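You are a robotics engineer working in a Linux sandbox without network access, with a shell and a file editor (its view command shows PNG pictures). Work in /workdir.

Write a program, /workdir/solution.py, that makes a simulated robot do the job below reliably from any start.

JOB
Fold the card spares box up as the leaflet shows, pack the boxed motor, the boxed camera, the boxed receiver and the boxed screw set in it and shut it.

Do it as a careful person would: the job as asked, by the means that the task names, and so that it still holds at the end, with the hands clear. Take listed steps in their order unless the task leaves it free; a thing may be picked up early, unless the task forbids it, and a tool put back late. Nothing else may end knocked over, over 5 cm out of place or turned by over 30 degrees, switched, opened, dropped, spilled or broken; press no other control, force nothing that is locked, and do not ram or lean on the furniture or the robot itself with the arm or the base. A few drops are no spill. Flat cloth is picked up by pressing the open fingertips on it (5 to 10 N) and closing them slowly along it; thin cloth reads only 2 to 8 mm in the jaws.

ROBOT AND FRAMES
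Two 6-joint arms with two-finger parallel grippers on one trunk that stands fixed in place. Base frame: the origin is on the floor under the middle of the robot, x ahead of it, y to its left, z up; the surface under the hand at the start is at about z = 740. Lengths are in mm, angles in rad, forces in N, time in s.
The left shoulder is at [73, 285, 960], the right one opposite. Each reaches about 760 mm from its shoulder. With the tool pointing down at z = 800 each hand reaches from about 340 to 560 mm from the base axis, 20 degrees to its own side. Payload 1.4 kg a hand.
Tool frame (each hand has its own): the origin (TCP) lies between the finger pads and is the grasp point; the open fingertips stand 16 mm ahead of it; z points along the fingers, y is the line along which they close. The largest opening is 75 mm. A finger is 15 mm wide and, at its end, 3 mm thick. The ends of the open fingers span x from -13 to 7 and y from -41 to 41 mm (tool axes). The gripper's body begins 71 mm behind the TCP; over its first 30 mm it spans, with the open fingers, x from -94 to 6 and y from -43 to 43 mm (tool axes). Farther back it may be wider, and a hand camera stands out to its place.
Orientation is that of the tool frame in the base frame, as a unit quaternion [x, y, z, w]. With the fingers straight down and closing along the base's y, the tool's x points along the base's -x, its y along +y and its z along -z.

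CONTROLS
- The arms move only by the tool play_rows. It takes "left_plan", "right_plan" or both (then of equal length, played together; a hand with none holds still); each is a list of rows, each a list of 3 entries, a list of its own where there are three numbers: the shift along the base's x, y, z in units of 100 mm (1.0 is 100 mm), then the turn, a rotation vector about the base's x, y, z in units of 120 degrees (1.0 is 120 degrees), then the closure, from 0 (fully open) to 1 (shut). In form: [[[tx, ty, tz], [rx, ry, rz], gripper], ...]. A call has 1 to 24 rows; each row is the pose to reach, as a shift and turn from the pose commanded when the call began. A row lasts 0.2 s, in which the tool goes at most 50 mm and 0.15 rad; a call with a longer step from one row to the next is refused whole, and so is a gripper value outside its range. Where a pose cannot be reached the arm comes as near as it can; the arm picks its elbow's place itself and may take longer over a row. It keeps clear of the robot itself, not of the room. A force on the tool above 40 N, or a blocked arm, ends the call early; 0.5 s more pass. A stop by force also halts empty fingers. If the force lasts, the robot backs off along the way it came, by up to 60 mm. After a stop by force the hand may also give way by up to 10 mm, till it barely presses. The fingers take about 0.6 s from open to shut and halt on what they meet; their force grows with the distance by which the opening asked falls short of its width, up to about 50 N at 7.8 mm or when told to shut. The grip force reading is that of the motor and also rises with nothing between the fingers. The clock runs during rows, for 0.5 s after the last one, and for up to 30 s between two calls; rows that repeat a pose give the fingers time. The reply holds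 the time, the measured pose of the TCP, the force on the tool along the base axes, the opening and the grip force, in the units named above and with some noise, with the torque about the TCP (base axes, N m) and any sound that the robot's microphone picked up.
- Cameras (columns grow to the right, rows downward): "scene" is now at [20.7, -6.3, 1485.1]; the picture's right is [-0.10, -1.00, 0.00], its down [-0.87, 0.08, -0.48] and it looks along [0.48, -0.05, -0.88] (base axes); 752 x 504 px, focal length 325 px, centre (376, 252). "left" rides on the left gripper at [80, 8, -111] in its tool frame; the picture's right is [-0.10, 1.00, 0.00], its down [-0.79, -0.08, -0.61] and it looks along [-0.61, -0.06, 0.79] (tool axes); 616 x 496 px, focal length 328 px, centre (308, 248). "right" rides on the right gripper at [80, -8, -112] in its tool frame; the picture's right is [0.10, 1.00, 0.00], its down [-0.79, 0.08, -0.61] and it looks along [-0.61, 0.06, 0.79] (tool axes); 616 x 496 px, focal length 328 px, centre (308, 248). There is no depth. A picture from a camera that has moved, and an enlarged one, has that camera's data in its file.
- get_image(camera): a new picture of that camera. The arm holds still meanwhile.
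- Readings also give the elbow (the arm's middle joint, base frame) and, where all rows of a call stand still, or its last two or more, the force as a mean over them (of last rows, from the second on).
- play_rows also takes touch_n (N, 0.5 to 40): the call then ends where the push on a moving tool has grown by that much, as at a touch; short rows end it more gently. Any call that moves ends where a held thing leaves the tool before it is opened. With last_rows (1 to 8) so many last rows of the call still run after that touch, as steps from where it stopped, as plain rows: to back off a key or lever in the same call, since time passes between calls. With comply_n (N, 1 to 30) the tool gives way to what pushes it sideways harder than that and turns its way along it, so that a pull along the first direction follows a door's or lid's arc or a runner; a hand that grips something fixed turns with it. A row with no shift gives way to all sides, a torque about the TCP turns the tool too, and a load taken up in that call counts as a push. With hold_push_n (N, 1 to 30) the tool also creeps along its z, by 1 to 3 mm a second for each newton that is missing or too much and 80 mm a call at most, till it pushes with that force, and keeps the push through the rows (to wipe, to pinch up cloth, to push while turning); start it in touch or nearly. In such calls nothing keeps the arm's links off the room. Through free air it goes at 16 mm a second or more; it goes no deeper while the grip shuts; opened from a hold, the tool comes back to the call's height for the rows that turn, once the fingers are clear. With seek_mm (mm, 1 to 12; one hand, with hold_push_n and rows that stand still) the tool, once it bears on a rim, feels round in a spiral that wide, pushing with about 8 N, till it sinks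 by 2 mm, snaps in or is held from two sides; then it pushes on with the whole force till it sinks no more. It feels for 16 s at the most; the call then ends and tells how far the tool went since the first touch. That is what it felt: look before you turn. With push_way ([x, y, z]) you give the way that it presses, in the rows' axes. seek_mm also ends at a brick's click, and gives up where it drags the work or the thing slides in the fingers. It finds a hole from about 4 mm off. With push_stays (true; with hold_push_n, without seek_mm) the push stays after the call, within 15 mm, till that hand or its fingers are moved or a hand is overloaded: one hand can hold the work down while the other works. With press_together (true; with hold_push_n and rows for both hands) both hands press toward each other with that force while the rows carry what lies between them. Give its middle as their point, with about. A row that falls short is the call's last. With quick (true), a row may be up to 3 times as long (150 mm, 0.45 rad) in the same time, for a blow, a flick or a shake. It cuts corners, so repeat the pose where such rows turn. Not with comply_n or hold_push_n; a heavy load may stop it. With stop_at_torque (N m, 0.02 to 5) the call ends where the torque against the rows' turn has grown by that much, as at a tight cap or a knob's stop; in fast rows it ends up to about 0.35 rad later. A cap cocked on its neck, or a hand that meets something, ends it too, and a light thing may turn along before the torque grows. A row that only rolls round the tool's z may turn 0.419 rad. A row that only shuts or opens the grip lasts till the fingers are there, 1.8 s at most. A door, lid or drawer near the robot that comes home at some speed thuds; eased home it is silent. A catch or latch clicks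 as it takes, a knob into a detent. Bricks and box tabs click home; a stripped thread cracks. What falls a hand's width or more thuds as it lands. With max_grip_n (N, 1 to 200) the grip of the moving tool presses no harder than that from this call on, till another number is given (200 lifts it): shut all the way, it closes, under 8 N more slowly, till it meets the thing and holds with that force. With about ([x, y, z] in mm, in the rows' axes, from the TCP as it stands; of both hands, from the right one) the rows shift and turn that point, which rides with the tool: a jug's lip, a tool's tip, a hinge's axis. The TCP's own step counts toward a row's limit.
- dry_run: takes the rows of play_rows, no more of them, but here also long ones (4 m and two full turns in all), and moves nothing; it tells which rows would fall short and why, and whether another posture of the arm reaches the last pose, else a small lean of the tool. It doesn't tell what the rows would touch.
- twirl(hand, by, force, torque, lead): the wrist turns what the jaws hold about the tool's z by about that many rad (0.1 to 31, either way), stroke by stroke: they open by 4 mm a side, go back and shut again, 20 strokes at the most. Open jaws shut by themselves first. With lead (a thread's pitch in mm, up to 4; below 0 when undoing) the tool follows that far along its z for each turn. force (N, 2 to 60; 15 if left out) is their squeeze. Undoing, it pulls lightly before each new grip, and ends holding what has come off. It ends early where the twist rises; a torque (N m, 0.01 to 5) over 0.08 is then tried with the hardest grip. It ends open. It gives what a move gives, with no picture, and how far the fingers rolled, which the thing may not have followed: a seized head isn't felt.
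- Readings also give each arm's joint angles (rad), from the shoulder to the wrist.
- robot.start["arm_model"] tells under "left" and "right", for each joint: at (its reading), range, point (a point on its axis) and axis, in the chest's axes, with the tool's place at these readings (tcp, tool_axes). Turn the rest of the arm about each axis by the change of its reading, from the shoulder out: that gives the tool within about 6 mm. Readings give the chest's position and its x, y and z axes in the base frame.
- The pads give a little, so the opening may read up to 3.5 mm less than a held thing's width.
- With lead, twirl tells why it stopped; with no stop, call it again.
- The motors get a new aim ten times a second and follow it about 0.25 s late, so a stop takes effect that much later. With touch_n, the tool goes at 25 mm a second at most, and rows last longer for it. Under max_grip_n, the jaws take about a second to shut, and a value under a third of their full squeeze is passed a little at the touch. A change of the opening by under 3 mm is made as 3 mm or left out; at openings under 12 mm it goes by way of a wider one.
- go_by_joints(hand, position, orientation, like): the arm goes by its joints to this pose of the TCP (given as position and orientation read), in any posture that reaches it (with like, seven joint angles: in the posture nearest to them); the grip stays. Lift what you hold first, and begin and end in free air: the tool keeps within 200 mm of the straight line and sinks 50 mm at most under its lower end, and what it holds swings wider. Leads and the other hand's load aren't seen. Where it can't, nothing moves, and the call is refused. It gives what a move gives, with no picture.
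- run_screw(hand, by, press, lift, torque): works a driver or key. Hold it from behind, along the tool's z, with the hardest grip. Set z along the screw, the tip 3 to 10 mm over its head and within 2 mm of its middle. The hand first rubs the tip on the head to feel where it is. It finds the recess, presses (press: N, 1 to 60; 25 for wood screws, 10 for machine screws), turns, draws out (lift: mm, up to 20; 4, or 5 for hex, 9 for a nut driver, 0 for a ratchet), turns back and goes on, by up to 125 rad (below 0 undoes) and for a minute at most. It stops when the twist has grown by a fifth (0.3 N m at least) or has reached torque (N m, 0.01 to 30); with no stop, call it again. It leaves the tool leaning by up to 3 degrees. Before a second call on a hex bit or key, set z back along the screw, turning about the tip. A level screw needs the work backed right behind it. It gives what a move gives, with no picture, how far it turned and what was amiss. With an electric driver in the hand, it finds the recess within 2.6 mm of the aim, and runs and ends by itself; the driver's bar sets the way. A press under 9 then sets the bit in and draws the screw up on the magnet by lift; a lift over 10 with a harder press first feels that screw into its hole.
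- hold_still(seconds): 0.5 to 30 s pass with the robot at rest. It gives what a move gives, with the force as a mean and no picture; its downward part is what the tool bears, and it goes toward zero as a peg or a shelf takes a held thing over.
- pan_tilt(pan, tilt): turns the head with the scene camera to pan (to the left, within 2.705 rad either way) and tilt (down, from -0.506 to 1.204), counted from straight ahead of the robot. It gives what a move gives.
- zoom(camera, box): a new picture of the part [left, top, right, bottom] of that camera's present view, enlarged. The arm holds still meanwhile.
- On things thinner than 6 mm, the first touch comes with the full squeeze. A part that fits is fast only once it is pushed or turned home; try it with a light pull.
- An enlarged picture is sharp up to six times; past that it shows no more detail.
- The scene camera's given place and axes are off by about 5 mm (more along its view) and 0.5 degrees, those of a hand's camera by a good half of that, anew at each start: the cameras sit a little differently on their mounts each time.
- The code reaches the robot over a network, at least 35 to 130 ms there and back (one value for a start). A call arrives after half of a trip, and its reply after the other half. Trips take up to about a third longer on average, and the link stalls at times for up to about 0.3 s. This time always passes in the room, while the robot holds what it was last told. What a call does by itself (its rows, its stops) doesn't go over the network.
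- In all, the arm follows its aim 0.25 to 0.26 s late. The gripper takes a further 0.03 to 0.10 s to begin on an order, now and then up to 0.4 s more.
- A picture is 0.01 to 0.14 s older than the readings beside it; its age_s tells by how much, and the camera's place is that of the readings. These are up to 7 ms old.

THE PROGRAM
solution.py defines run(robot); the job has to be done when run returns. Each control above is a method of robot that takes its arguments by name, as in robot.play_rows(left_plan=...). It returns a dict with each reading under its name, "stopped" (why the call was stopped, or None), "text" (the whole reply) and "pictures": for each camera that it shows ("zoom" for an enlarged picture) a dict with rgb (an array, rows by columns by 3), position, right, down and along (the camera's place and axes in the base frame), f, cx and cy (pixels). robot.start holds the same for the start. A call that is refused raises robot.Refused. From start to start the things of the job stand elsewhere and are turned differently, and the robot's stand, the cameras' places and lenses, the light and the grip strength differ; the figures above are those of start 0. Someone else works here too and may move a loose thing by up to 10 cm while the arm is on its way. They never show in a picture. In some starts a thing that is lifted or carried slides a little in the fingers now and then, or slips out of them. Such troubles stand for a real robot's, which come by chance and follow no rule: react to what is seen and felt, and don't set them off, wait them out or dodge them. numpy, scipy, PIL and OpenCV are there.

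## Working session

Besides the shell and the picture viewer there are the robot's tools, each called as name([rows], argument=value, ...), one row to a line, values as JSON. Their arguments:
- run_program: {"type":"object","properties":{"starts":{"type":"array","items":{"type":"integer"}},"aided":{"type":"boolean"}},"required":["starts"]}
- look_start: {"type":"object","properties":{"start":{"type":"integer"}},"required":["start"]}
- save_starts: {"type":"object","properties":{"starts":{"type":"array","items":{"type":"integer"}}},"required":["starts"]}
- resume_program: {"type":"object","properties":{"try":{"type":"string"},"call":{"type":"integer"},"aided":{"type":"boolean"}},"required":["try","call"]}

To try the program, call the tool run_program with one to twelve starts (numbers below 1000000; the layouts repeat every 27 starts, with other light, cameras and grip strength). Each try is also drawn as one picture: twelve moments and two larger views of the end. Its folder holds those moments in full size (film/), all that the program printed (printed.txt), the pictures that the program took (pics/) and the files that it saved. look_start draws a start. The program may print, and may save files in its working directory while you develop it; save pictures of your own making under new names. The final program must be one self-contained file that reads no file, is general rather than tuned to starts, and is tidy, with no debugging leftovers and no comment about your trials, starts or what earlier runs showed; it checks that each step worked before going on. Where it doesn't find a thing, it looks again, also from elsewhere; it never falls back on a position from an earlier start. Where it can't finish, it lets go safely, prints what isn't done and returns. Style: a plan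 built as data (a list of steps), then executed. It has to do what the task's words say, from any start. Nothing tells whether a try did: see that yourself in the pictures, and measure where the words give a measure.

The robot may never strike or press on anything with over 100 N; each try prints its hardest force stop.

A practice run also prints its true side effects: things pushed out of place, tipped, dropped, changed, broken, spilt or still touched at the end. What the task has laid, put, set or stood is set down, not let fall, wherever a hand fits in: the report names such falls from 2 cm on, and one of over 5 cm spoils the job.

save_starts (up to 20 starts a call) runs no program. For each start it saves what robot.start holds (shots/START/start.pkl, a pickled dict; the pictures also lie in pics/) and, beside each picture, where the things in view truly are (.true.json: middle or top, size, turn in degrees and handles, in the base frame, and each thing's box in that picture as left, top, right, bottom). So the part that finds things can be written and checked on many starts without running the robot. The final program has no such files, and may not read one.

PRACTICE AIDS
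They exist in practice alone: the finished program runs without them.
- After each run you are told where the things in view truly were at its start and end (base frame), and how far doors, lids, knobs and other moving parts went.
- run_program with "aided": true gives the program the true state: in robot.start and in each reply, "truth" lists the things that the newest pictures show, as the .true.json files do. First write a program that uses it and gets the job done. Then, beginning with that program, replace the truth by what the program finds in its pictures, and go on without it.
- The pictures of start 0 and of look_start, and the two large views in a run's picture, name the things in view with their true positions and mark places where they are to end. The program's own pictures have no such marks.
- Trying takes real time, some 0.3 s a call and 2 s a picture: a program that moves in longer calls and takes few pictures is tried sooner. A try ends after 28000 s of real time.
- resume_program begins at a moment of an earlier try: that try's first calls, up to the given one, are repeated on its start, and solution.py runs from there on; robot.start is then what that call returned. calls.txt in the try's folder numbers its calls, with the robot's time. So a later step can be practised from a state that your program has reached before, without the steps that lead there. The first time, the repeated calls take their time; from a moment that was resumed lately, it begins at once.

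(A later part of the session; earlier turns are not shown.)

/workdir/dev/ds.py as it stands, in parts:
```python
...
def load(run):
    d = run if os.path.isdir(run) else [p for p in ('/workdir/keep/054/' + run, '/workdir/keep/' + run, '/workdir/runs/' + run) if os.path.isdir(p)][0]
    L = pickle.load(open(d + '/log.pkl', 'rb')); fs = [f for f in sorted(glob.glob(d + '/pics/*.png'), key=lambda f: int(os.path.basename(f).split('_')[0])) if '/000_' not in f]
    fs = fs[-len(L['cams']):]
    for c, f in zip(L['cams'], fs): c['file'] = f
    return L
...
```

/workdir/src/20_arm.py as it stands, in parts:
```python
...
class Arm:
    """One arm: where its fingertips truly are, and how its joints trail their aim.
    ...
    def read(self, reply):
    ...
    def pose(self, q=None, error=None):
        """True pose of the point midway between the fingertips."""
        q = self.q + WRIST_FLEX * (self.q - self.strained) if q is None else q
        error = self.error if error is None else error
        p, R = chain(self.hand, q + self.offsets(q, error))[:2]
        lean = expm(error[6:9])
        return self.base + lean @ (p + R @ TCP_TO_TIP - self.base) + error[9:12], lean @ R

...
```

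View /workdir/pics/m.png

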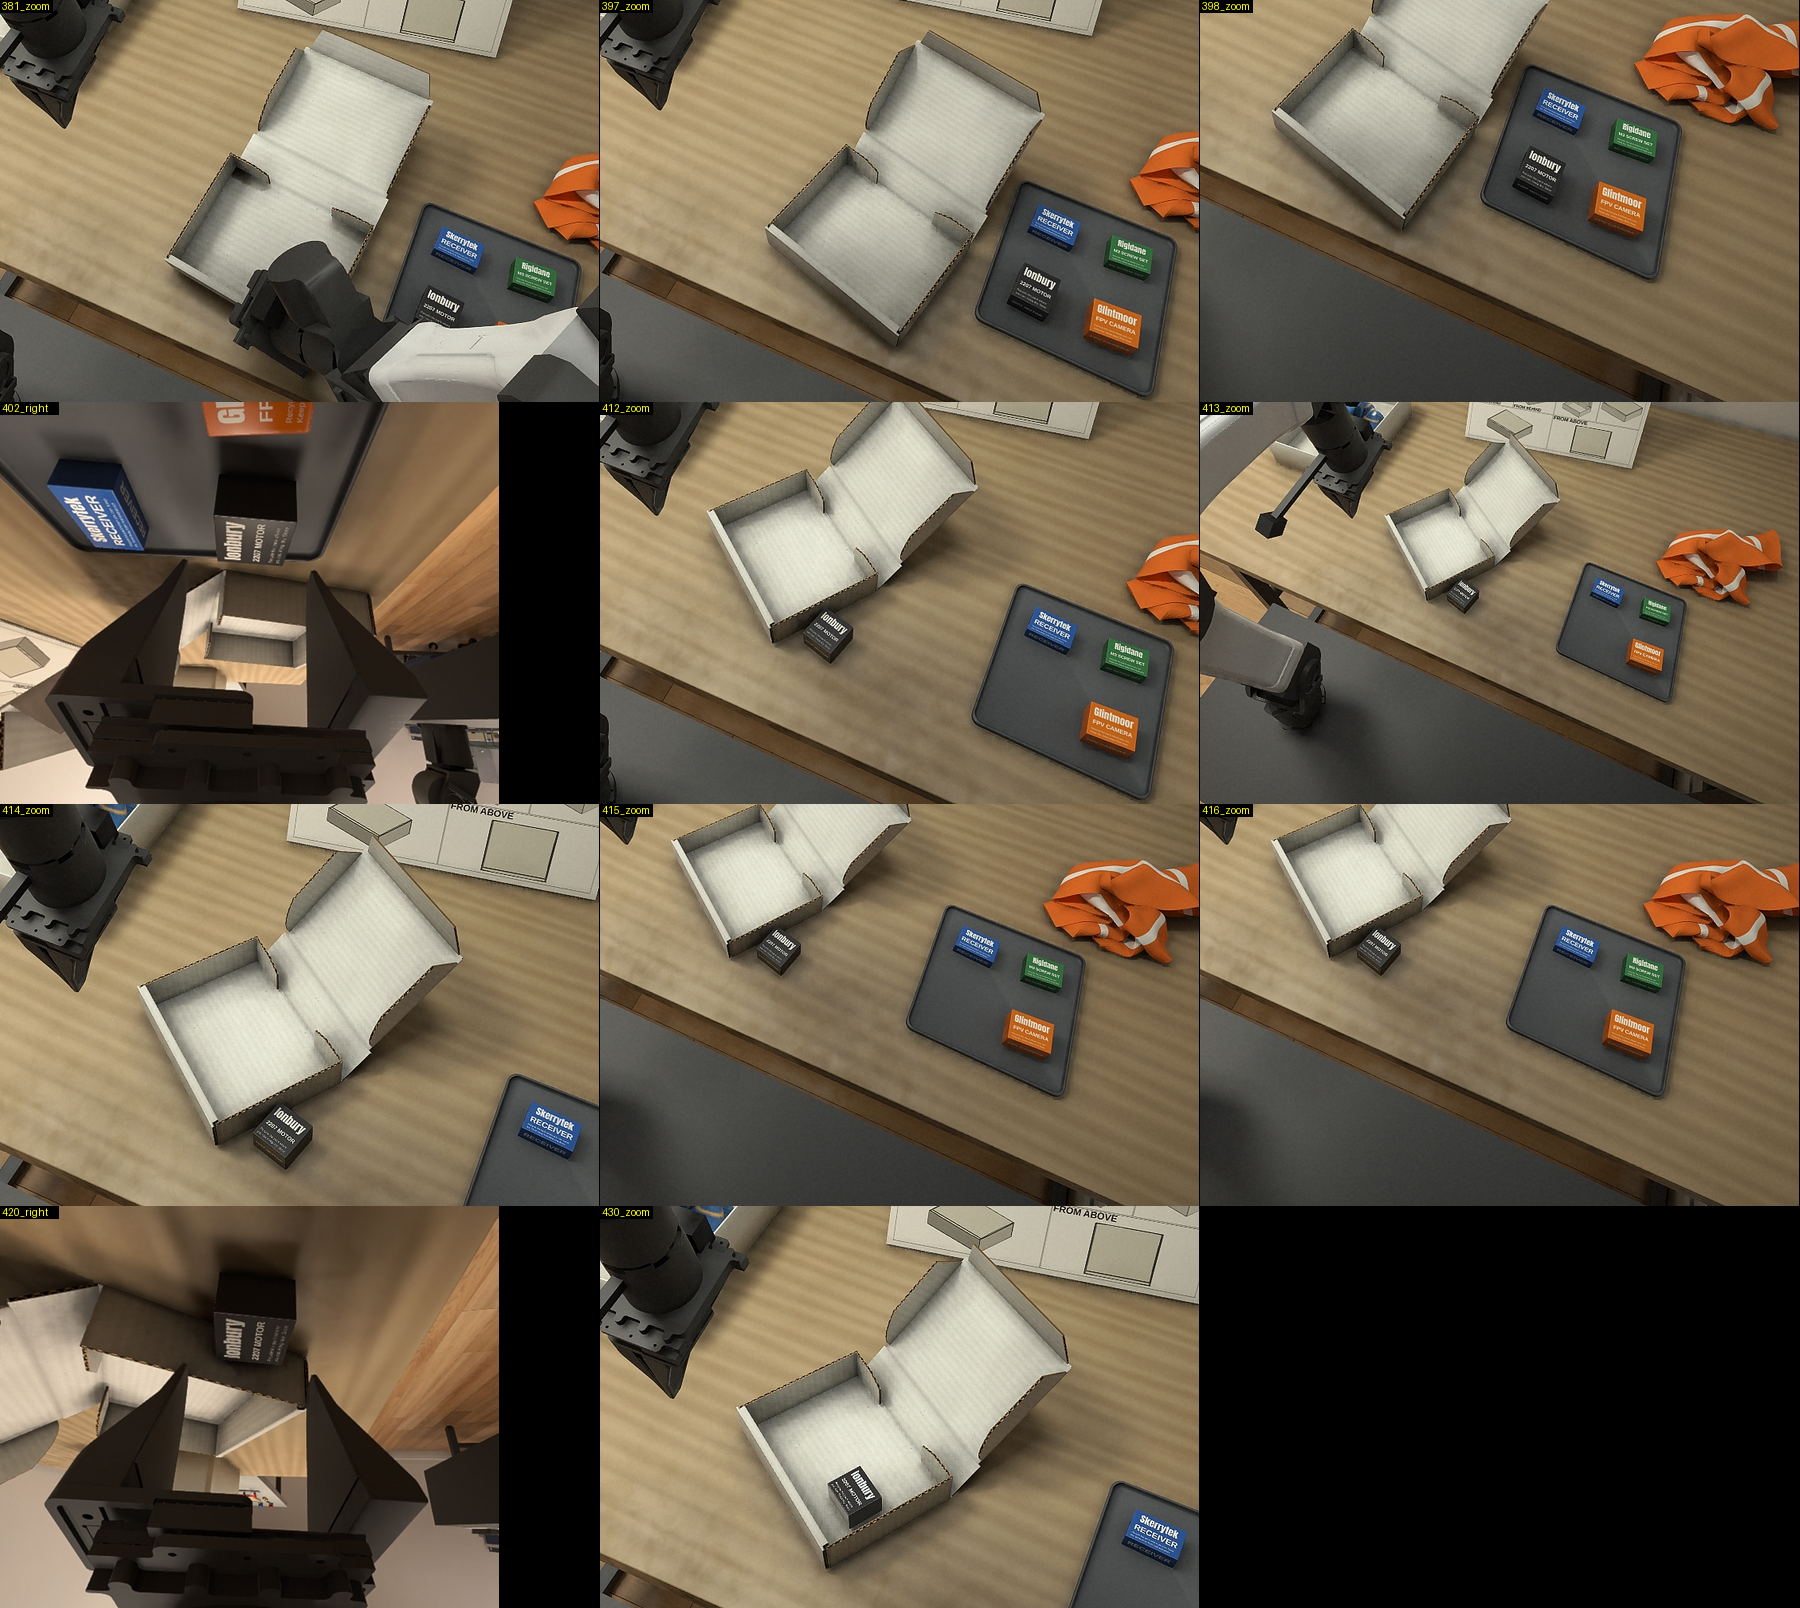

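```bash
cd /workdir; cat src/20_arm.py
```

```text
# ---------------------------------------------------------------- arms

HANDS = ("left", "right")
SIDE = {"left": 1.0, "right": -1.0}
OTHER = {"left": "right", "right": "left"}
JOINT_LOW = vec(-2.583, -1.536, 0.42, -1.536, 0.035, -2.059)
JOINT_HIGH = vec(3.019, 2.059, 3.054, 1.536, 3.107, 2.059)
TOOL_AT_ZERO = np.array([[0.0, 0, 1], [0, 1, 0], [-1, 0, 0]])
WRIST_TO_TCP = vec(44, 0, 166.3)
TCP_TO_TIP = vec(0, 0, 16)
FULL_OPENING = 75.0
JOINT_GIVE = 1e-3 / vec(80, 80, 80, 12, 12, 10)
MOST_GIVE = 122.0
WRIST_FLEX = vec(0, 0, 0, 0.11, 0.11, 0)
ELBOW_ALONE = vec(0, -0.49, 1, -0.51, 0, 0)
NO_PUSH = np.zeros(3)
BODY_FRONT, BODY_ROOM = 147.0, 43.0
HAND_BULK = np.array([(10, 45, -71), (10, -45, -71), (-85, 40, -71), (-85, -40, -71), (100, 0, -115)])
BALL = np.array([unit(np.subtract(corner, 1)) for corner in np.ndindex(3, 3, 3)])


def chain(hand, q):
    """TCP position and orientation, and each joint's point and axis."""
    s = -SIDE[hand]
    base = vec(60, 300 * SIDE[hand], 960)
    R0 = rz(s * q[0])
    R1 = R0 @ ry(q[1])
    R2 = R1 @ ry(q[2] - np.pi / 2)
    R3 = R2 @ ry(q[3])
    R4 = R3 @ rz(-s * (q[4] - np.pi / 2))
    R = R4 @ rx(s * q[5]) @ TOOL_AT_ZERO
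    shoulder = base + 20 * R0[:, 0]
    elbow = shoulder + 264 * R1[:, 2]
    forearm = elbow + R2 @ vec(245, 0, 60)
    wrist = forearm + 74 * R3[:, 0]
    points = np.array([base, shoulder, elbow, forearm, wrist, wrist])
    axes = np.array([s * Z, R0[:, 1], R0[:, 1], R0[:, 1], -s * R3[:, 2], s * R4[:, 0]])
    return wrist + R @ WRIST_TO_TCP, R, points, axes


def inverse(hand, p, R):
    """Joint angles for a TCP pose; beyond reach the elbow comes out straight."""
    s = -SIDE[hand]
    w = p - R @ WRIST_TO_TCP - vec(60, 300 * SIDE[hand], 960)
    yaw = np.arctan2(w[1], w[0])
    M = rz(-yaw) @ R @ TOOL_AT_ZERO.T
    pitch, swing = np.arctan2(-M[2, 0], M[0, 0]), np.arcsin(np.clip(M[1, 0], -1, 1))
    M = rz(-swing) @ ry(-pitch) @ M
    out, up = np.hypot(w[0], w[1]) - 20 - 74 * np.cos(pitch), w[2] + 74 * np.sin(pitch)
    a, b, d = 264.0, np.hypot(245, 60), np.hypot(out, up)
    q1 = np.arctan2(out, up) - np.arccos(np.clip((a * a + d * d - b * b) / (2 * a * d), -1, 1))
    q2 = np.pi - np.arccos(np.clip((a * a + b * b - d * d) / (2 * a * b), -1, 1)) + np.arctan2(60, 245)
    return vec(s * yaw, q1, q2, pitch - q1 - q2 + np.pi / 2, np.pi / 2 - s * swing,
               s * np.arctan2(M[2, 1], M[1, 1]))


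def slack(q):
    """How far the nearest joint is from its end, in rad."""
    return float(np.minimum(q - JOINT_LOW, JOINT_HIGH - q).min())


class Arm:
    """One arm: where its fingertips truly are, and how its joints trail their aim.

    error holds joint offsets (6), base turn (3) and shift (3), camera turn (3)
    and shift (3), and the wrist's droop under its own weight.
    """

    ERROR_MEAN = np.r_[np.zeros(18), rad(0.55)]
    ERROR_SPREAD = np.r_[rad([0.2, 0.5, 0.6, 5, 3, 3]), rad([0.7, 0.7, 1.0]), 25, 15, 6,
                         rad([0.3] * 3), 2.5, 2.5, 3, rad(0.15)]

    def __init__(self, hand, start):
        self.hand = hand
        self.base = vec(60, 300 * SIDE[hand], 900)
        self.error = self.ERROR_MEAN.copy()
        self.read(start)
        p, R = chain(hand, self.q)[:2]
        self.aim = (p, R)
        self.goal, self.strained, self.push = self.q.copy(), self.q.copy(), NO_PUSH
        self.opening = float(start[hand + "_width"])
        self.way, self.astray = np.zeros(6), False
        self.band = rad([0.35, 1.6, 0.85, 0.9, 0.9, 0.9])
        self.bias = np.zeros(6)
        lens = Camera.of(start["pictures"][hand])
        self.mount = (R.T @ (lens.p - p), R.T @ lens.R)

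    def read(self, reply):
        q = np.delete(np.array(reply[self.hand + "_joint angles"], float), 2)
        p, _, points, axes = chain(self.hand, q)
        jacobian = np.cross(axes, p - points).T
        miss = np.array(reply[self.hand + "_position"]) - p
        self.q = q + jacobian.T @ np.linalg.solve(jacobian @ jacobian.T + 1e4 * np.eye(3), miss)
        self.width, self.grip = float(reply[self.hand + "_width"]), float(reply[self.hand + "_finger_force"])
        self.force = np.array(reply[self.hand + "_force"], float)

    def offsets(self, q, error):
        _, R, points, axes = chain(self.hand, q)
        hand_mass = points[4] + 59 * R[:, 2]
        link_mass = (points[3] + points[4]) / 2
        droop = np.zeros(6)
        droop[3] = np.cross(hand_mass - points[3] + 0.45 * (link_mass - points[3]), -Z) @ axes[3]
        droop[4] = np.cross(hand_mass - points[4], -Z) @ axes[4]
        return error[:6] + error[18] * 0.00981 * droop

    def pose(self, q=None, error=None):
        """True pose of the point midway between the fingertips."""
        q = self.q + WRIST_FLEX * (self.q - self.strained) if q is None else q
        error = self.error if error is None else error
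        p, R = chain(self.hand, q + self.offsets(q, error))[:2]
        lean = expm(error[6:9])
        return self.base + lean @ (p + R @ TCP_TO_TIP - self.base) + error[9:12], lean @ R

    def joints(self, tip, R):
        """Joint readings at which the fingertips truly have this pose."""
        lean = expm(self.error[6:9]).T
        p = self.base + lean @ (tip - R @ TCP_TO_TIP - self.error[9:12] - self.base)
        q = inverse(self.hand, p, lean @ R)
        return q - self.offsets(q, self.error)

    def body_gap(self, tip, R):
        """How far ahead of the robot's own body the hand is at this pose, as the robot reckons it."""
        p, R = chain(self.hand, self.joints(tip, R))[:2]
        return (p + HAND_BULK @ R.T)[:, 0].min() - BODY_FRONT

    def lens(self, q=None, error=None):
        """True pose of the hand camera."""
        error = self.error if error is None else error
        tip, R = self.pose(q, error)
        return tip + R @ (self.mount[0] + error[15:18] - TCP_TO_TIP), R @ expm(error[12:15]) @ self.mount[1]

    def hulls(self):
        """Clouds of points whose hulls cover the hand and the links."""
        tip, R = self.pose()
        _, _, points, axes = chain(self.hand, self.q + self.offsets(self.q, self.error))
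        points = self.base + (points - self.base) @ expm(self.error[6:9]).T + self.error[9:12]
        shoulder, elbow, forearm, wrist = points[1:5]
        jaws = [(x, y * min(46, self.width / 2 + 4 + 0.26 * z), -z) for z, flare in ((0, 7), (54, 58), (72, 95), (112, 95))
                for x in (-flare, 8) for y in (-1, 1)]
        bulge = 62 * unit(np.cross(forearm - elbow, axes[1]))
        rods = [(tip + R @ vec(-44, 0, -100), wrist, 42), (tip + R @ vec(0, 0, -133), tip + R @ vec(85, 0, -131), 22),
                (wrist, wrist + 64 * SIDE[self.hand] * axes[4], 44), (wrist, forearm, 48), (forearm, elbow + bulge, 46),
                (elbow, shoulder, 58)]
        return [tip + np.array(jaws) @ R.T] + [np.r_[a + radius * BALL, b + radius * BALL] for a, b, radius in rods]

    def lead(self, q, push):
        """The aim that draws the joints to q against their friction, the fingertips pushing with that force."""
        q = q + max(0.0, JOINT_LOW[2] + 0.06 - q[2]) * ELBOW_ALONE
        self.goal, self.push = q, push
        p, R, points, axes = chain(self.hand, q)
        levers = np.cross(axes, p + R @ TCP_TO_TIP - points)
        give = JOINT_GIVE * (1 + WRIST_FLEX) * (levers @ push)
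        q = q + give * MOST_GIVE / max(MOST_GIVE, norm(give @ levers))
        self.way = np.clip(self.way + (q - self.strained) / rad(0.12), -1, 1)
        self.strained = q
        aim = np.clip(q + self.way * self.band + self.bias, JOINT_LOW - 0.05 * np.eye(6)[2] + 0.02, JOINT_HIGH - 0.02)
        return chain(self.hand, aim)[:2]

    def row(self, p, R, opening):
        """The row that takes the aim to this pose."""
        return [((p - self.aim[0]) / 100).tolist(), (logm(R @ self.aim[1].T) / rad(120)).tolist(),
                float(np.clip(1 - opening / FULL_OPENING, 0, 1))]

    def halt(self):
        """A call was stopped, and the robot has taken the measured pose for its aim."""
        self.aim, self.way, self.push = chain(self.hand, self.q)[:2], np.zeros(6), NO_PUSH
        self.goal = self.strained = self.q.copy()
        self.astray = True

    def learn(self):
        """After a move through free air, adapt to what each joint fell short by."""
        short = np.clip(self.goal - self.q, -rad(1), rad(1)) * (np.abs(self.way) > 0.99)
        self.band = np.clip(self.band + 0.2 * short * self.way, rad(0.1), rad(2.5))
        self.bias += 0.15 * short


class Rig:
    """Both arms and the cameras, in true coordinates."""

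    def __init__(self, robot):
        self.robot = robot
        self.arm = {hand: Arm(hand, robot.start) for hand in HANDS}
        self.scene = Camera.of(robot.start["pictures"]["scene"])
        self.heard = []

    def note(self, reply):
        for arm in self.arm.values():
            arm.read(reply)
        self.heard += re.findall(r"\w+", reply.get("heard") or "")
        return reply

    def send(self, rows, **options):
        """Play rows of (joint angles, opening, push) for one or both hands."""
        aims = {hand: [(*self.arm[hand].lead(q, push), opening, push) for q, opening, push in rows[hand]]
                for hand in rows}
        last = {hand: (*self.arm[hand].aim, self.arm[hand].opening, NO_PUSH) for hand in rows}
        aims = subdivide(last, aims, 49.0, 0.148)
        played, total, misses = 0, len(next(iter(aims.values()))), 0
        while played < total:
            count = min(24, total - played)
            plans = {hand + "_plan": [self.arm[hand].row(*aim[:3]) for aim in aims[hand][played:played + count]]
                     for hand in rows}
            reply = self.note(self.robot.play_rows(**plans, **options))
            short = re.search(r"(\w+) hand out of reach.*?row (\d+)", reply["text"])
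            played += int(short.group(2)) if short else count
            for hand in rows:
                *self.arm[hand].aim, self.arm[hand].opening = aims[hand][played - 1][:3]
            if short:
                self.arm[short.group(1)].astray, misses = True, misses + 1
            if reply["stopped"] or misses > 8:
                for arm in self.arm.values():
                    arm.halt()
                raise Stopped(reply["stopped"] or "a pose was out of reach")

    def wait(self, seconds):
        self.note(self.robot.hold_still(seconds=seconds))

    def recover_aim(self, hand):
        """Rows count from the robot's aim; where that is in doubt, set it outright."""
        arm = self.arm[hand]
        try:
            self.note(self.robot.go_by_joints(hand=hand, position=arm.aim[0].tolist(), like=np.insert(arm.q, 2, 0).tolist(),
                                              orientation=Rotation.from_matrix(arm.aim[1]).as_quat().tolist()))
            arm.astray = False
        except self.robot.Refused:
            pass

    def goal(self, hand):
        arm = self.arm[hand]
        return (*arm.pose(arm.goal), arm.opening, arm.push)

    def move(self, paths, speed=150.0, rest=0, **options):
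        """Lead the fingertips through (point, orientation, opening, push); None keeps the value before."""
        dense = subdivide({hand: self.goal(hand) for hand in paths}, paths, speed * 0.2, min(0.11, speed / 500))
        rows = {hand: [(self.arm[hand].joints(p, R), *more) for p, R, *more in dense[hand]] for hand in paths}
        self.send({hand: r + r[-1:] * rest for hand, r in rows.items()}, **options)

    def travel(self, goals, speed=200.0):
        """Go straight to poses in free air, turning each wrist the way its joints allow."""
        paths = {}
        for hand, (p, R, opening, *_) in goals.items():
            arm = self.arm[hand]
            p0, q0, q1 = self.goal(hand)[0], arm.goal, arm.joints(p, R)
            way = [(p0 + t * (p - p0), arm.pose(q0 + t * (q1 - q0))[1]) for t in (0.2, 0.4, 0.6, 0.8, 0.94, 0.985, 1)]
            gaps = [min(BODY_ROOM, arm.body_gap(*pose)) for pose in (self.goal(hand)[:2], *way)]
            least = min(gaps[0], gaps[-1])
            paths[hand] = [(spot + max(0, least - gap) * X, turn, opening) for (spot, turn), gap in zip(way, gaps[1:])]
        self.move(paths, speed)
        for hand, (p, *_) in goals.items():
            if not self.arm[hand].astray:
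                self.arm[hand].learn()
            elif p[2] > TABLE + 150:
                self.recover_aim(hand)

    def look(self, hand):
        """A picture of a hand camera, with that camera's true pose."""
        picture = self.robot.get_image(camera=hand)["pictures"][hand]
        return Camera.of(picture).placed(*self.arm[hand].lens())

    def turn_head(self, pan):
        self.note(self.robot.pan_tilt(pan=pan, tilt=1.08))
        self.scene = Camera.of(self.robot.get_image(camera="scene")["pictures"]["scene"])

    def overview(self, points):
        """An enlarged picture of the scene camera that holds these points."""
        height, width = self.scene.rgb.shape[:2]
        pixels = self.scene.project(np.reshape(points, (-1, 3)))
        size = vec(width, height)
        half = size * min(0.5, max(np.max(np.ptp(pixels, axis=0) / size) / 2, 1 / 12))
        middle = np.clip((pixels.min(0) + pixels.max(0)) / 2, half, size - half)
        box = [int(round(v)) for v in np.r_[middle - half, middle + half]]
        picture = self.robot.zoom(camera="scene", box=box)["pictures"]["zoom"]
        return Camera.of(picture).placed(self.scene.p, self.scene.R)


def subdivide(start, paths, shift, turn):
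    """Fill in equally long lists of poses so that no step exceeds shift and turn."""
    dense = {hand: [] for hand in paths}
    for poses in zip(*paths.values()):
        end = {hand: tuple(old if new is None else new for new, old in zip((*pose, NO_PUSH), start[hand]))
               for hand, pose in zip(paths, poses)}
        steps = {hand: (end[hand][0] - start[hand][0], logm(end[hand][1] @ start[hand][1].T),
                        end[hand][3] - start[hand][3]) for hand in paths}
        count = max(1, *(int(np.ceil(max(norm(d) / shift, norm(w) / turn, norm(f) / shift)))
                         for d, w, f in steps.values()))
        for hand, (d, w, f) in steps.items():
            p, R, opening, push = start[hand]
            dense[hand] += [(p + t * d, expm(t * w) @ R, opening + t * (end[hand][2] - opening), push + t * f)
                            for t in np.arange(1, count + 1) / count]
        start = end
    return dense
```

```bash
cd /workdir; export OMP_NUM_THREADS=1 OPENBLAS_NUM_THREADS=1; cat dev/ds.py | head -40; sed -n 1,80p dev/dbg.py; grep -h -i "left the tool\|slip\|not in the\|is not held" keep/*/*/out.txt keep/*/*/printed.txt 2>/dev/null | cut -c1-200 | sort | uniq -c | sort -rn | head -40
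```

```text
"""datasets: pictures with logged camera, truth and joints"""
import pickle, glob, json, os
from PIL import Image
exec(open('/workdir/dev/off.py').read())
def load(run):
    d = run if os.path.isdir(run) else [p for p in ('/workdir/keep/054/' + run, '/workdir/keep/' + run, '/workdir/runs/' + run) if os.path.isdir(p)][0]
    L = pickle.load(open(d + '/log.pkl', 'rb')); fs = [f for f in sorted(glob.glob(d + '/pics/*.png'), key=lambda f: int(os.path.basename(f).split('_')[0])) if '/000_' not in f]
    fs = fs[-len(L['cams']):]
    for c, f in zip(L['cams'], fs): c['file'] = f
    return L
def cam(c): return Camera(np.asarray(Image.open(c['file']).convert('RGB')), c['p'], c['R'], c['f'], c['centre'])
def arm_of(c, h):
    a = Arm.__new__(Arm); a.hand = h; a.base = vec(60, 300 * SIDE[h], 900); a.error = c['error'][h]; a.q = a.strained = c['q'][h]; return a
def true_spheres(c, h):
    a = arm_of(c, h); s = spheres(h, a.q + a.offsets(a.q, a.error), c['width'][h]); s[:, :3] = a.base + (s[:, :3] - a.base) @ expm(a.error[6:9]).T + a.error[9:12]; return s
def sheet(ims, cols, w, name='m'):
    h = int(w * min(i.shape[0] / i.shape[1] for i in ims)); W = Image.new('RGB', (w * cols, h * ((len(ims) + cols - 1) // cols)))
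    for k, i in enumerate(ims):
        s = min(w / i.shape[1], h / i.shape[0]); W.paste(Image.fromarray(np.ascontiguousarray(i)).resize((int(i.shape[1] * s), int(i.shape[0] * s)), Image.LANCZOS), (k % cols * w, k // cols * h))
    W.save('/workdir/pics/%s.png' % name)
# ---- dev only
import pickle, base64, zlib, time, traceback
np.set_printoptions(suppress=True, precision=1, linewidth=200)
_OUT = []; ONLY = []
def dbg(*a):
    _OUT.append(' '.join('%.2f' % x if isinstance(x, float) else str(x) for x in a))
class Spy:
    """wraps robot: logs calls, keeps truth"""
    def __init__(s, robot, n0=0):
        s._r = robot; s.start = robot.start; s.Refused = robot.Refused; s.n = n0; s.log = []; s.T = {}; s.cams = []; s.states = {}
        s._truth(robot.start)
    def _truth(s, r):
        t = r.get('truth') or []
        for a in (t['things'] if isinstance(t, dict) else t): s.T[a['name'].replace('card spares box ', '')] = dict(a, n=s.n)
    def __getattr__(s, name):
        f = getattr(s._r, name)
        def call(**kw):
            r = f(**kw); s.n += 1; s._truth(r)
            extra = [l for l in r['text'].split('\n') if l and not l.startswith(('t:', 'left_', 'right_', 'chest', 'head', 'left joints', 'right joints', 'stops so far'))]
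            if extra and name not in ('get_image', 'zoom'): dbg('  #', s.n, ' | '.join(extra)[:260])
            s.log.append(dict({k: v for k, v in r.items() if k not in ('pictures', 'text')}, n=s.n, name=name))
            return r
        return call
    def show(s, tag=''):
        b = s.T.get('card spares box')
        if not b: return
        ab = {'inner wall': 'in', 'wall top': 'top', 'front wall': 'F', 'back wall': 'B', 'left side': 'L', 'right side': 'R', 'lid': 'lid'}
        dbg(s.n, tag, '| box', '%d,%d,%d %d %d' % (*b['centre'], b['yaw'], b['tilt']), '' if b['n'] == s.n else '(old)', ' '.join(('%s=%.1f' if ONLY else '%s=%.0f') % (ab.get(k) or ''.join(w[0] for w in k.split()), t['now']) for k, t in sorted(s.T.items()) if 'now' in t and t['n'] == s.n and abs(t['now']) > .5 and (not ONLY or any(o in k for o in ONLY))))
def _wrap(name):
    f = getattr(Rig, name)
    def g(self, *a, **k):
        c = f(self, *a, **k)
        SPY.cams.append(dict(n=SPY.n, p=c.p, R=c.R, f=c.f, centre=c.centre, T={k: dict(t) for k, t in SPY.T.items()}, kind=a[0] if name == 'look' else 'scene', tag=SPY.__dict__.get('tag', ''), step=SPY.__dict__.get('step', ''), expected=(lambda b: b and (b.middle, b.heading, b.folds, b.pitch))(SPY.__dict__.get('expected')), q={h: self.arm[h].q for h in HANDS}, width={h: self.arm[h].width for h in HANDS}, error={h: self.arm[h].error for h in HANDS}, goal={h: self.arm[h].goal for h in HANDS}, force={h: self.arm[h].force for h in HANDS}))
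        return c
    setattr(Rig, name, g)
_wrap('look'); _wrap('overview')
def mark(rig, tag, **extra):
    SPY.states[tag] = dict(n=SPY.n, arms={h: pickle.loads(pickle.dumps(rig.arm[h].__dict__)) for h in HANDS}, scene=(rig.scene.p, rig.scene.R, rig.scene.f, rig.scene.centre), extra=pickle.loads(pickle.dumps(extra)))
    dbg('MARK', tag, 'call', SPY.n)
def begin(robot):
    global SPY
    if STATE is None:
        SPY = Spy(robot); return Rig(SPY), None
    sts = [pickle.loads(zlib.decompress(base64.b64decode(t))) for t in STATES]
    st = sts[0] if SMOKE else min(sts, key=lambda t: sum(norm(t['arms'][h]['q'] - np.delete(robot.start[h + '_joint angles'], 2)) for h in HANDS))
    globals()['TAG'] = st['tag']
    SPY = Spy(robot, st['n']); rig = Rig.__new__(Rig); rig.robot = SPY; rig.heard = []; rig.arm = {}
    for h in HANDS:
        rig.arm[h] = Arm.__new__(Arm); rig.arm[h].__dict__.update(dict(dict(strained=st['arms'][h]['goal'], push=NO_PUSH, astray=True), **st['arms'][h]))
    rig.scene = Camera(np.zeros((504, 752, 3), np.uint8), *st['scene'])
    return rig, st['extra']
def run(robot):
    rig, st = begin(robot)
    try: experiment(rig, st)
    except Exception: dbg(traceback.format_exc()[-700:]); print('EXC')
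    try: SPY.tag = 'end'; rig.overview([(x, y, TABLE) for x in (120, 820) for y in (-250, 500)])
    except Exception: pass
    pickle.dump(dict(log=SPY.log, cams=SPY.cams, states=SPY.states), open('log.pkl', 'wb'))
    open('out.txt', 'w').write('\n'.join(l for l in _OUT if l) + '\n')
      3 pack the boxed motor: stopped in row 4 (right hand): the held thing left the tool; the commanded pose is now the measured one
      3 FAILED pack the boxed motor stopped in row 4 (right hand): the held thing left the tool; the commanded pose is now the measured one
      2 pack the boxed screw set: stopped in row 5 (right hand): the held thing left the tool; the commanded pose is now the measured one
      2 FAILED pack the boxed screw set stopped in row 6 (right hand): the held thing left the tool; the commanded pose is now the measured one
      1 pack the boxed screw set: stopped in row 7 (right hand): the held thing left the tool; the commanded pose is now the measured one
      1 pack the boxed screw set: stopped in row 6 (right hand): the held thing left the tool; the commanded pose is now the measured one
      1 pack the boxed screw set: stopped in row 14 (right hand): the held thing left the tool; the commanded pose is now the measured one
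      1 pack the boxed motor: stopped in row 9 (right hand): the held thing left the tool; the commanded pose is now the measured one
      1 pack the boxed motor: stopped in row 12 (right hand): the held thing left the tool; the commanded pose is now the measured one
      1 FAILED pack the boxed screw set stopped in row 14 (right hand): the held thing left the tool; the commanded pose is now the measured one
      1 FAILED pack the boxed motor stopped in row 12 (right hand): the held thing left the tool; the commanded pose is now the measured one
      1   # 558 stopped in row 12 (right hand): the held thing left the tool; the commanded pose is now the measured one
      1   # 412 stopped in row 6 (right hand): the held thing left the tool; the commanded pose is now the measured one
      1   # 411 stopped in row 4 (right hand): the held thing left the tool; the commanded pose is now the measured one
      1   # 397 stopped in row 4 (right hand): the held thing left the tool; the commanded pose is now the measured one
      1   # 383 stopped in row 4 (right hand): the held thing left the tool; the commanded pose is now the measured one
      1   # 377 stopped in row 14 (right hand): the held thing left the tool; the commanded pose is now the measured one
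      1   # 370 stopped in row 6 (right hand): the held thing left the tool; the commanded pose is now the measured one
```

```bash
cd /workdir; export OMP_NUM_THREADS=1 OPENBLAS_NUM_THREADS=1; cat > dev/lift.py <<'EOF'
"""lift.py RUN...: tip height (above table), opening and force for each call of the packing steps"""
import sys
exec(open('/workdir/dev/ds.py').read())
for pat in sys.argv[1:]:
  for d in sorted(glob.glob('/workdir/keep/%s/%s*'%(pat[:3],pat))):
    L=pickle.load(open(d+'/log.pkl','rb')); st=L['states']; tags=sorted(st,key=lambda t:st[t]['n'])
    for t,nxt in zip(tags,tags[1:]):
        if not t.startswith('pack'): continue
        a=Arm.__new__(Arm); a.__dict__.update(st[t]['arms']['right']); out=[]
        for r in L['log']:
            if st[t]['n']<r['n']<=st[nxt]['n'] and r['name']=='play_rows':
                a.read(r); p=a.pose(a.q)[0]
                if p[2]<830 : out.append('%.0f/%.0f/%.0f%s'%(p[2]-740,a.width,a.force[2],'!'*bool(r['stopped'])))
        print(d[-8:],t[15:22],t[-1],' '.join(out))
EOF
python3 dev/lift.py 085 082 081 | cut -c1-150
```

```text
start232 motor 0 0 54/68/2 13/68/1 13/43/5 16/43/-4 71/43/0 14/43/1 14/57/2 71/57/-2
start232 camera  0 54/62/2 12/62/1 11/37/4 20/37/-2 70/37/-0 12/37/2 10/51/1 75/51/-2
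start232 receive 0 55/58/2 13/58/2 12/33/4 16/33/-2 72/33/-1 13/33/1 12/47/2 71/47/-2
start232 screw s 0 53/58/2 13/58/1 12/33/2 18/33/-2 70/33/-0 11/33/2 10/47/2 76/47/-1
start236 motor 0 0 88/68/1 56/68/1 20/68/3 19/49/4 21/44/-3 72/44/0 16/43/5 13/57/2 74/57/-2
start236 camera  0 89/62/2 54/62/0 14/62/1 13/39/4 21/37/-2 70/37/0 12/37/3 11/51/2 77/51/-1
start236 receive 0 89/58/1 54/58/2 12/58/1 12/33/4 22/33/-2 75/33/0 17/33/2 16/47/2 74/47/-1
start236 screw s 0 89/58/2 53/58/2 13/58/2 12/33/3 21/33/-3 72/33/-0 12/33/1 12/47/1 78/47/-2
start116 motor 0 0 54/68/2 13/68/1 13/43/5 18/43/-2 71/43/-2 13/43/1 13/57/2 71/57/-3
start116 camera  0 54/62/2 12/62/2 12/37/4 19/37/-4 71/37/1 12/37/1 12/51/2 73/51/-2
start116 receive 0 56/58/1 14/58/1 12/33/4 15/33/-3 72/33/-1 15/33/2 14/47/0 70/47/-2
start116 screw s 0 55/58/1 13/58/1 13/33/4 16/33/-3 70/33/-1 12/33/2 12/47/2 73/47/-1
start128 motor 0 0 88/68/2 57/68/3 19/68/4 17/49/5 22/43/-3 73/43/-0 16/43/4 13/57/1 76/57/-2
start128 camera  0 88/62/2 53/62/2 16/62/1 15/37/4 24/37/-3 73/37/-0 13/37/0 13/51/2 80/51/-1
start128 receive 0 53/58/2 12/58/1 12/33/5 22/33/-3 76/33/-0 15/33/1 14/47/3 77/47/-1
start128 screw s 0 54/58/2 12/58/2 11/33/3 22/33/-3 71/33/0 11/33/1 11/47/2 78/47/-1
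start133 motor 0 0 89/68/-1 53/68/2 12/68/1 12/43/4 18/43/-2 72/43/0 12/43/0 12/57/1 71/57/-2
start133 camera  0 89/62/1 53/62/2 13/62/2 12/37/3 20/37/-2 72/37/0 12/37/2 12/51/1 74/51/-1
start133 receive 0 54/58/1 14/58/2 13/33/4 14/33/-2 75/33/-0 14/33/1 13/47/0 69/47/-1
start133 screw s 0 55/58/1 13/58/0 13/33/4 14/33/-2 70/33/0 11/33/1 11/47/2 73/47/-2
start139 motor 0 0 52/68/2 11/68/2 11/43/4 19/43/-4 72/43/-1 12/43/1 12/57/1 72/57/-3
start139 camera  0 89/63/2 52/63/1 12/63/2 11/37/2 21/37/-3 72/37/0 12/37/0 12/51/2 76/51/-2
start139 receive 0 56/58/2 13/58/2 13/33/5 17/33/-2 72/33/-1 13/33/1 12/47/2 71/47/-2
start139 screw s 0 54/58/1 12/58/0 11/33/4 16/33/-3 68/33/0 10/33/1 10/47/2 74/47/-1
start117 motor 0 0 89/68/-0 58/68/2 89/68/0 57/68/2 19/68/5 17/49/4 20/44/-4 73/44/-1 16/44/4 15/58/1 73/58/-1
start117 camera  0 90/62/1 57/62/2 19/62/2 18/42/4 22/38/-1 74/38/0 14/37/3 13/51/1 76/51/-1
start117 receive 0 89/58/1 54/58/2 13/58/1 12/33/4 20/33/-2 76/33/-0 16/33/2 14/47/2 71/47/-1
start117 screw s 0 53/58/1 13/58/2 11/33/4 21/33/-4 73/33/-1 12/33/1 12/47/2 75/47/-2
start128 motor 0 0 86/68/2 72/68/2 90/68/2 74/68/2 35/68/1 35/42/4 35/42/4 35/42/4 35/42/4 35/42/4 35/42/4 35/42/4 35/42/4 35/42/5 35/42/5
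start128 motor 1 1 90/68/2 74/68/2 74/68/2 35/68/2 34/42/4 34/42/4 34/42/4 34/42/4 34/42/4 34/42/4 34/42/5 34/42/4 34/42/5 34/42/4
start128 motor 2 2 89/68/1 58/68/2 19/68/1 18/48/4 21/43/-2 73/43/-0 14/43/2 14/57/2 74/57/-2
start128 camera  0 89/62/1 54/62/2 15/62/2 13/37/2 23/37/-2 71/37/-0 11/37/1 10/51/3 80/51/-2
start128 receive 0 53/58/2 13/58/1 12/33/4 21/33/-2 73/33/0 16/33/1 15/47/2 72/47/-2
start128 screw s 0 53/58/2 14/58/2 13/33/5 21/33/-3 69/33/-0 12/33/2 11/47/2 77/47/-1
start129 motor 0 0 90/68/0 51/68/1 12/68/2 12/43/4 19/43/-3 72/43/-0 12/43/1 10/57/1 70/57/-2
start129 camera  0 88/62/2 53/62/3 12/62/2 11/37/3 22/37/-3 74/37/-0 13/37/2 13/51/2 74/51/-2
start129 receive 0 55/58/3 13/58/2 13/33/5 16/33/-3 75/33/-1 15/33/2 14/47/2 69/47/-2
start129 screw s 0 54/58/1 13/58/2 12/34/4 17/34/-3 71/34/-1 12/34/1 12/48/1 71/48/-2
start131 motor 0 0 52/68/2 89/68/2 53/68/2 12/68/1 12/43/4 18/43/-3 73/43/0 12/43/1 12/57/1 73/57/-2
start131 camera  0 90/62/2 53/62/1 12/62/2 11/37/4 21/37/-2 72/37/-1 12/37/1 12/51/1 78/51/-2
start131 receive 0 54/58/1 13/58/1 12/33/4 17/33/-2 72/33/0 13/33/2 11/47/1 72/47/-2
start131 screw s 0 54/58/3 13/58/2 12/33/4 17/33/-2 70/33/0 11/33/4 10/47/2 76/47/-2
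start133 motor 0 0 53/68/2 12/68/1 12/43/4 21/43/-2 71/43/-1 13/43/0 13/57/1 73/57/-2
start133 camera  0 90/62/2 53/62/1 13/62/2 11/37/3 22/37/-1 72/37/-1 13/37/0 12/51/1 76/51/-2
start133 receive 0 55/58/1 15/58/2 14/33/3 17/33/-2 77/33/-0 16/33/0 16/47/2 69/47/-2
start133 screw s 0 55/58/1 13/58/0 12/33/4 18/33/-3 70/33/0 11/33/1 11/47/1 75/47/-2
start135 motor 0 0 89/68/1 53/68/2 13/68/2 12/43/5 19/43/-3 72/43/0 12/43/1 12/57/2 73/57/-2
start135 camera  0 89/62/2 54/62/2 13/62/1 12/37/3 18/37/-3 71/37/1 11/37/1 10/51/2 76/51/-2
start135 receive 0 56/58/2 15/58/1 14/33/4 19/33/-1 73/33/0 14/33/0 13/47/1 70/47/-1
start135 screw s 0 56/58/2 14/58/1 12/34/3 18/34/-2 69/34/-0 11/34/0 10/47/1 75/47/-2
start139 motor 0 0 52/68/2 12/68/2 11/43/4 19/43/-3 72/43/-1 12/43/1 9/57/1 71/57/-1
start139 camera  0 89/62/1 52/62/2 13/62/2 11/37/4 20/37/-3 72/37/-0 11/37/1 12/51/2 74/51/-1
start139 receive 0 55/58/2 12/58/1 11/33/4 18/33/-1 73/33/-0 13/33/1 11/47/2 71/47/-1
start139 screw s 0 54/57/2 13/57/1 12/33/5 16/33/-3 69/33/0 12/33/2 10/47/2 73/47/-2
start144 motor 0 0 87/68/1 55/68/1 17/68/3 16/49/5 22/43/-2 71/43/-0 15/43/3 14/57/1 73/57/-2
start144 camera  0 89/62/2 57/62/1 18/62/1 16/42/6 22/37/-2 71/37/-1 14/37/2 13/51/2 78/51/-2
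start144 receive 0 88/58/2 54/58/2 13/58/2 12/33/3 23/33/-2 77/33/-0 17/33/2 17/47/2 75/47/-2
start144 screw s 0 90/58/2 54/58/1 11/58/0 11/33/2 20/33/-3 72/33/-1 12/33/2 12/47/2 75/47/-2
start145 motor 0 0 89/68/1 52/68/2 13/68/1 13/43/4 19/43/-4 75/43/-0 15/43/2 15/57/2 69/57/-2
start145 camera  0 88/62/2 56/62/1 15/62/1 15/40/5 21/37/-2 74/37/0 14/37/2 14/51/2 73/51/-2
start145 receive 0 55/58/2 13/58/1 12/33/4 16/33/-2 75/33/0 15/33/1 15/47/1 69/47/-2
start145 screw s 0 89/58/2 53/58/2 13/58/2 12/34/2 19/34/-3 74/34/-1 13/34/1 11/48/1 72/48/-2
start146 motor 0 0 89/68/2 52/68/1 13/68/2 12/43/4 21/43/-3 72/43/-0 13/43/1 12/57/1 75/57/-1
start146 camera  0 90/62/2 53/62/1 12/62/2 12/37/3 21/37/-2 72/37/-0 12/37/1 12/51/2 76/51/-2
start146 receive 0 90/57/2 53/57/2 13/57/1 12/33/4 18/33/-2 74/33/0 14/33/3 14/47/2 73/47/-2
start146 screw s 0 89/57/2 53/57/2 13/57/1 12/33/3 19/33/-2 66/0/-0!
start146 screw s 1 54/58/1 13/58/0 11/34/4 20/34/-3 72/34/0 11/34/1 11/47/2 75/47/-2
start147 motor 0 0 88/68/2 53/68/1 11/68/2 11/43/5 22/43/-3 73/43/-1 13/43/1 13/57/1 71/57/-2
start147 camera  0 90/62/1 53/62/2 12/62/3 11/37/4 21/37/-3 72/37/-0 12/37/2 12/51/2 76/51/-3
start147 receive 0 55/58/1 13/58/1 11/33/4 18/33/-2 73/33/1 14/33/1 14/47/1 71/47/-1
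start147 screw s 0 53/58/2 13/58/2 12/33/4 17/33/-3 70/33/0 12/33/2 12/47/1 74/47/-1
start155 motor 0 0 89/68/0 58/68/2 19/68/4 17/49/4 20/43/-3 68/43/-0 14/43/4 11/57/2 74/57/-1
start155 camera  0 89/62/1 54/62/1 16/62/1 15/37/4 23/37/-2 74/37/1 13/37/2 12/51/1 77/51/-2
start155 receive 0 90/58/2 53/58/2 13/58/1 12/33/4 21/33/-4 73/33/1 13/33/2 13/47/1 73/47/-3
start155 screw s 0 90/58/1 54/58/2 13/58/1 12/33/4 20/33/-3 71/33/-1 12/33/1 11/47/2 76/47/-2
```

```bash
cd /workdir; python3 dev/m.py 084_start232 3 600 436 447 453 456 470 474 484 491 501 505 516 517;  sed -n 366,461p keep/084/084_start232/calls.txt | awk '{printf "%s:%.1f%s ", $1, $2-p, ($4=="play_rows"?"":substr($4,1,1)); p=$2}'; echo; sed -n 347,365p keep/084/084_start232/calls.txt | awk '{printf "%s:%.1f%s ", $1, $2-p, ($4=="play_rows"?"":substr($4,1,1)); p=$2}'; echo;  sed -n 345,385p keep/085/085_start232/calls.txt | awk '{printf "%s:%.1f%s ", $1, $2-p, ($4=="play_rows"?"":substr($4,1,1)); p=$2}'; sed -n '/^def let_up/,/^def hold_pose/p;/^def overhead/,/^def press_down/p' src/50_fold.py; grep -n "def park" -A14 src/*.py
```

```text
/workdir/runs/084_start232 12 (1800, 1608)
366:947.8 367:3.8 368:2.0 369:0.1g 370:2.7 371:3.8 372:1.8 373:4.4 374:4.2 375:1.9 376:2.3 377:4.8 378:0.0z 379:0.9z 380:1.5z 381:7.7 382:4.0 383:2.0 384:0.2g 385:3.3 386:3.8 387:1.8 388:5.9 389:1.6 390:3.2 391:1.6 392:1.8 393:4.9 394:0.2z 395:0.7z 396:2.0z 397:8.1 398:4.8 399:2.0 400:0.1g 401:4.1 402:4.9 403:0.0z 404:7.7 405:4.9 406:2.0 407:1.6 408:4.1 409:1.8 410:5.5 411:1.0 412:2.5 413:1.7 414:1.6 415:4.0 416:0.1z 417:7.1 418:3.8 419:2.2 420:0.0g 421:3.7 422:3.9 423:1.8 424:6.0 425:1.1 426:2.8 427:1.6 428:1.8 429:4.8 430:0.1z 431:0.8z 432:2.1z 433:7.6 434:4.8 435:2.0 436:0.1g 437:3.4 438:4.3 439:1.8 440:5.4 441:1.1 442:2.6 443:1.6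 444:1.6 445:4.0 446:0.1z 447:9.2 448:4.0 449:2.1 450:0.0g 451:3.6 452:4.4 453:1.8 454:5.7 455:1.2 456:2.9 457:1.6 458:1.6 459:4.9 460:0.1z 461:1.1z 
347:900.9z 348:0.7z 349:6.1 350:3.8 351:2.0 352:0.1g 353:2.7 354:3.8 355:1.8 356:4.8 357:2.6 358:1.6 359:1.6 360:3.8 361:0.1z 362:0.8z 363:0.3z 364:0.9z 365:1.6z 
345:896.6 346:4.0 347:0.1z 348:0.8z 349:7.9 350:3.8 351:2.0 352:0.1g 353:3.2 354:3.8 355:1.8 356:4.8 357:2.6 358:1.5 359:1.7 360:3.8 361:0.1z 362:1.0z 363:1.6z 364:7.2 365:4.0 366:2.0 367:0.1g 368:3.8 369:4.0 370:1.8 371:4.8 372:2.6 373:1.6 374:1.6 375:3.8 376:0.1z 377:0.9z 378:2.0z 379:8.0 380:3.8 381:2.0 382:0.1g 383:3.8 384:4.0 385:2.1 def overhead(arm, pose, height):
    """The pose raised to that height, and as much nearer to the shoulder as keeps the elbow bent."""
    point, R, opening = lifted(pose, max(0.0, height - pose[0][2]))
    home = unit((arm.base - point) * vec(1, 1, 0))
    pull = next((pull for pull in range(0, 30, 3) if arm.joints(point + pull * home, R)[2] > rad(42)), 30)
    return point + pull * home, R, opening


def approach(rig, goals, height=SAFE_HEIGHT):
    """Go up, across, and down to poses in free air."""
    rig.move({hand: [overhead(rig.arm[hand], rig.goal(hand), height)] for hand in goals}, 120)
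    rig.travel({hand: overhead(rig.arm[hand], pose, height) for hand, pose in goals.items()})
    rig.travel(goals)


def press_down(rig, poses, force):
def let_up(rig, hands, height=30.0):
    poses = {hand: rig.goal(hand) for hand in hands}
    rig.move({hand: [pose[:3], drawn_back(lifted(pose, height / 2), height / 2)] for hand, pose in poses.items()}, 50)


def check_grip(rig, hand, thing, least=1.0, most=6.0):
    if not least <= rig.arm[hand].width <= most:
        raise Failed("the %s hand did not get hold of the %s" % (hand, thing))


def hold_pose(box, hand, u, v, lean=22.0, turn=0.0):
src/40_calib.py:14:def park(rig, hands=HANDS):
src/40_calib.py-15-    rig.travel({hand: rest_pose(hand) for hand in hands})
src/40_calib.py-16-
src/40_calib.py-17-
src/40_calib.py-18-def blank_corners(middle, angle, margin=25):
src/40_calib.py-19-    grown = OUTLINE + margin * np.sign(OUTLINE)
src/40_calib.py-20-    return np.c_[grown, np.zeros(len(grown))] @ rz(angle).T + vec(*middle, TABLE)
src/40_calib.py-21-
src/40_calib.py-22-
src/40_calib.py-23-def find_blank(rig):
src/40_calib.py-24-    """The flat blank, or None; levels the scene camera on it."""
src/40_calib.py-25-    middle, angle = search_blank(rig.overview(WORKPLACE))
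src/40_calib.py-26-    fitted, _, hits = fit_camera(rig.overview(blank_corners(middle, angle)), middle, angle)
src/40_calib.py-27-    if hits < 250:
src/40_calib.py-28-        return None
```

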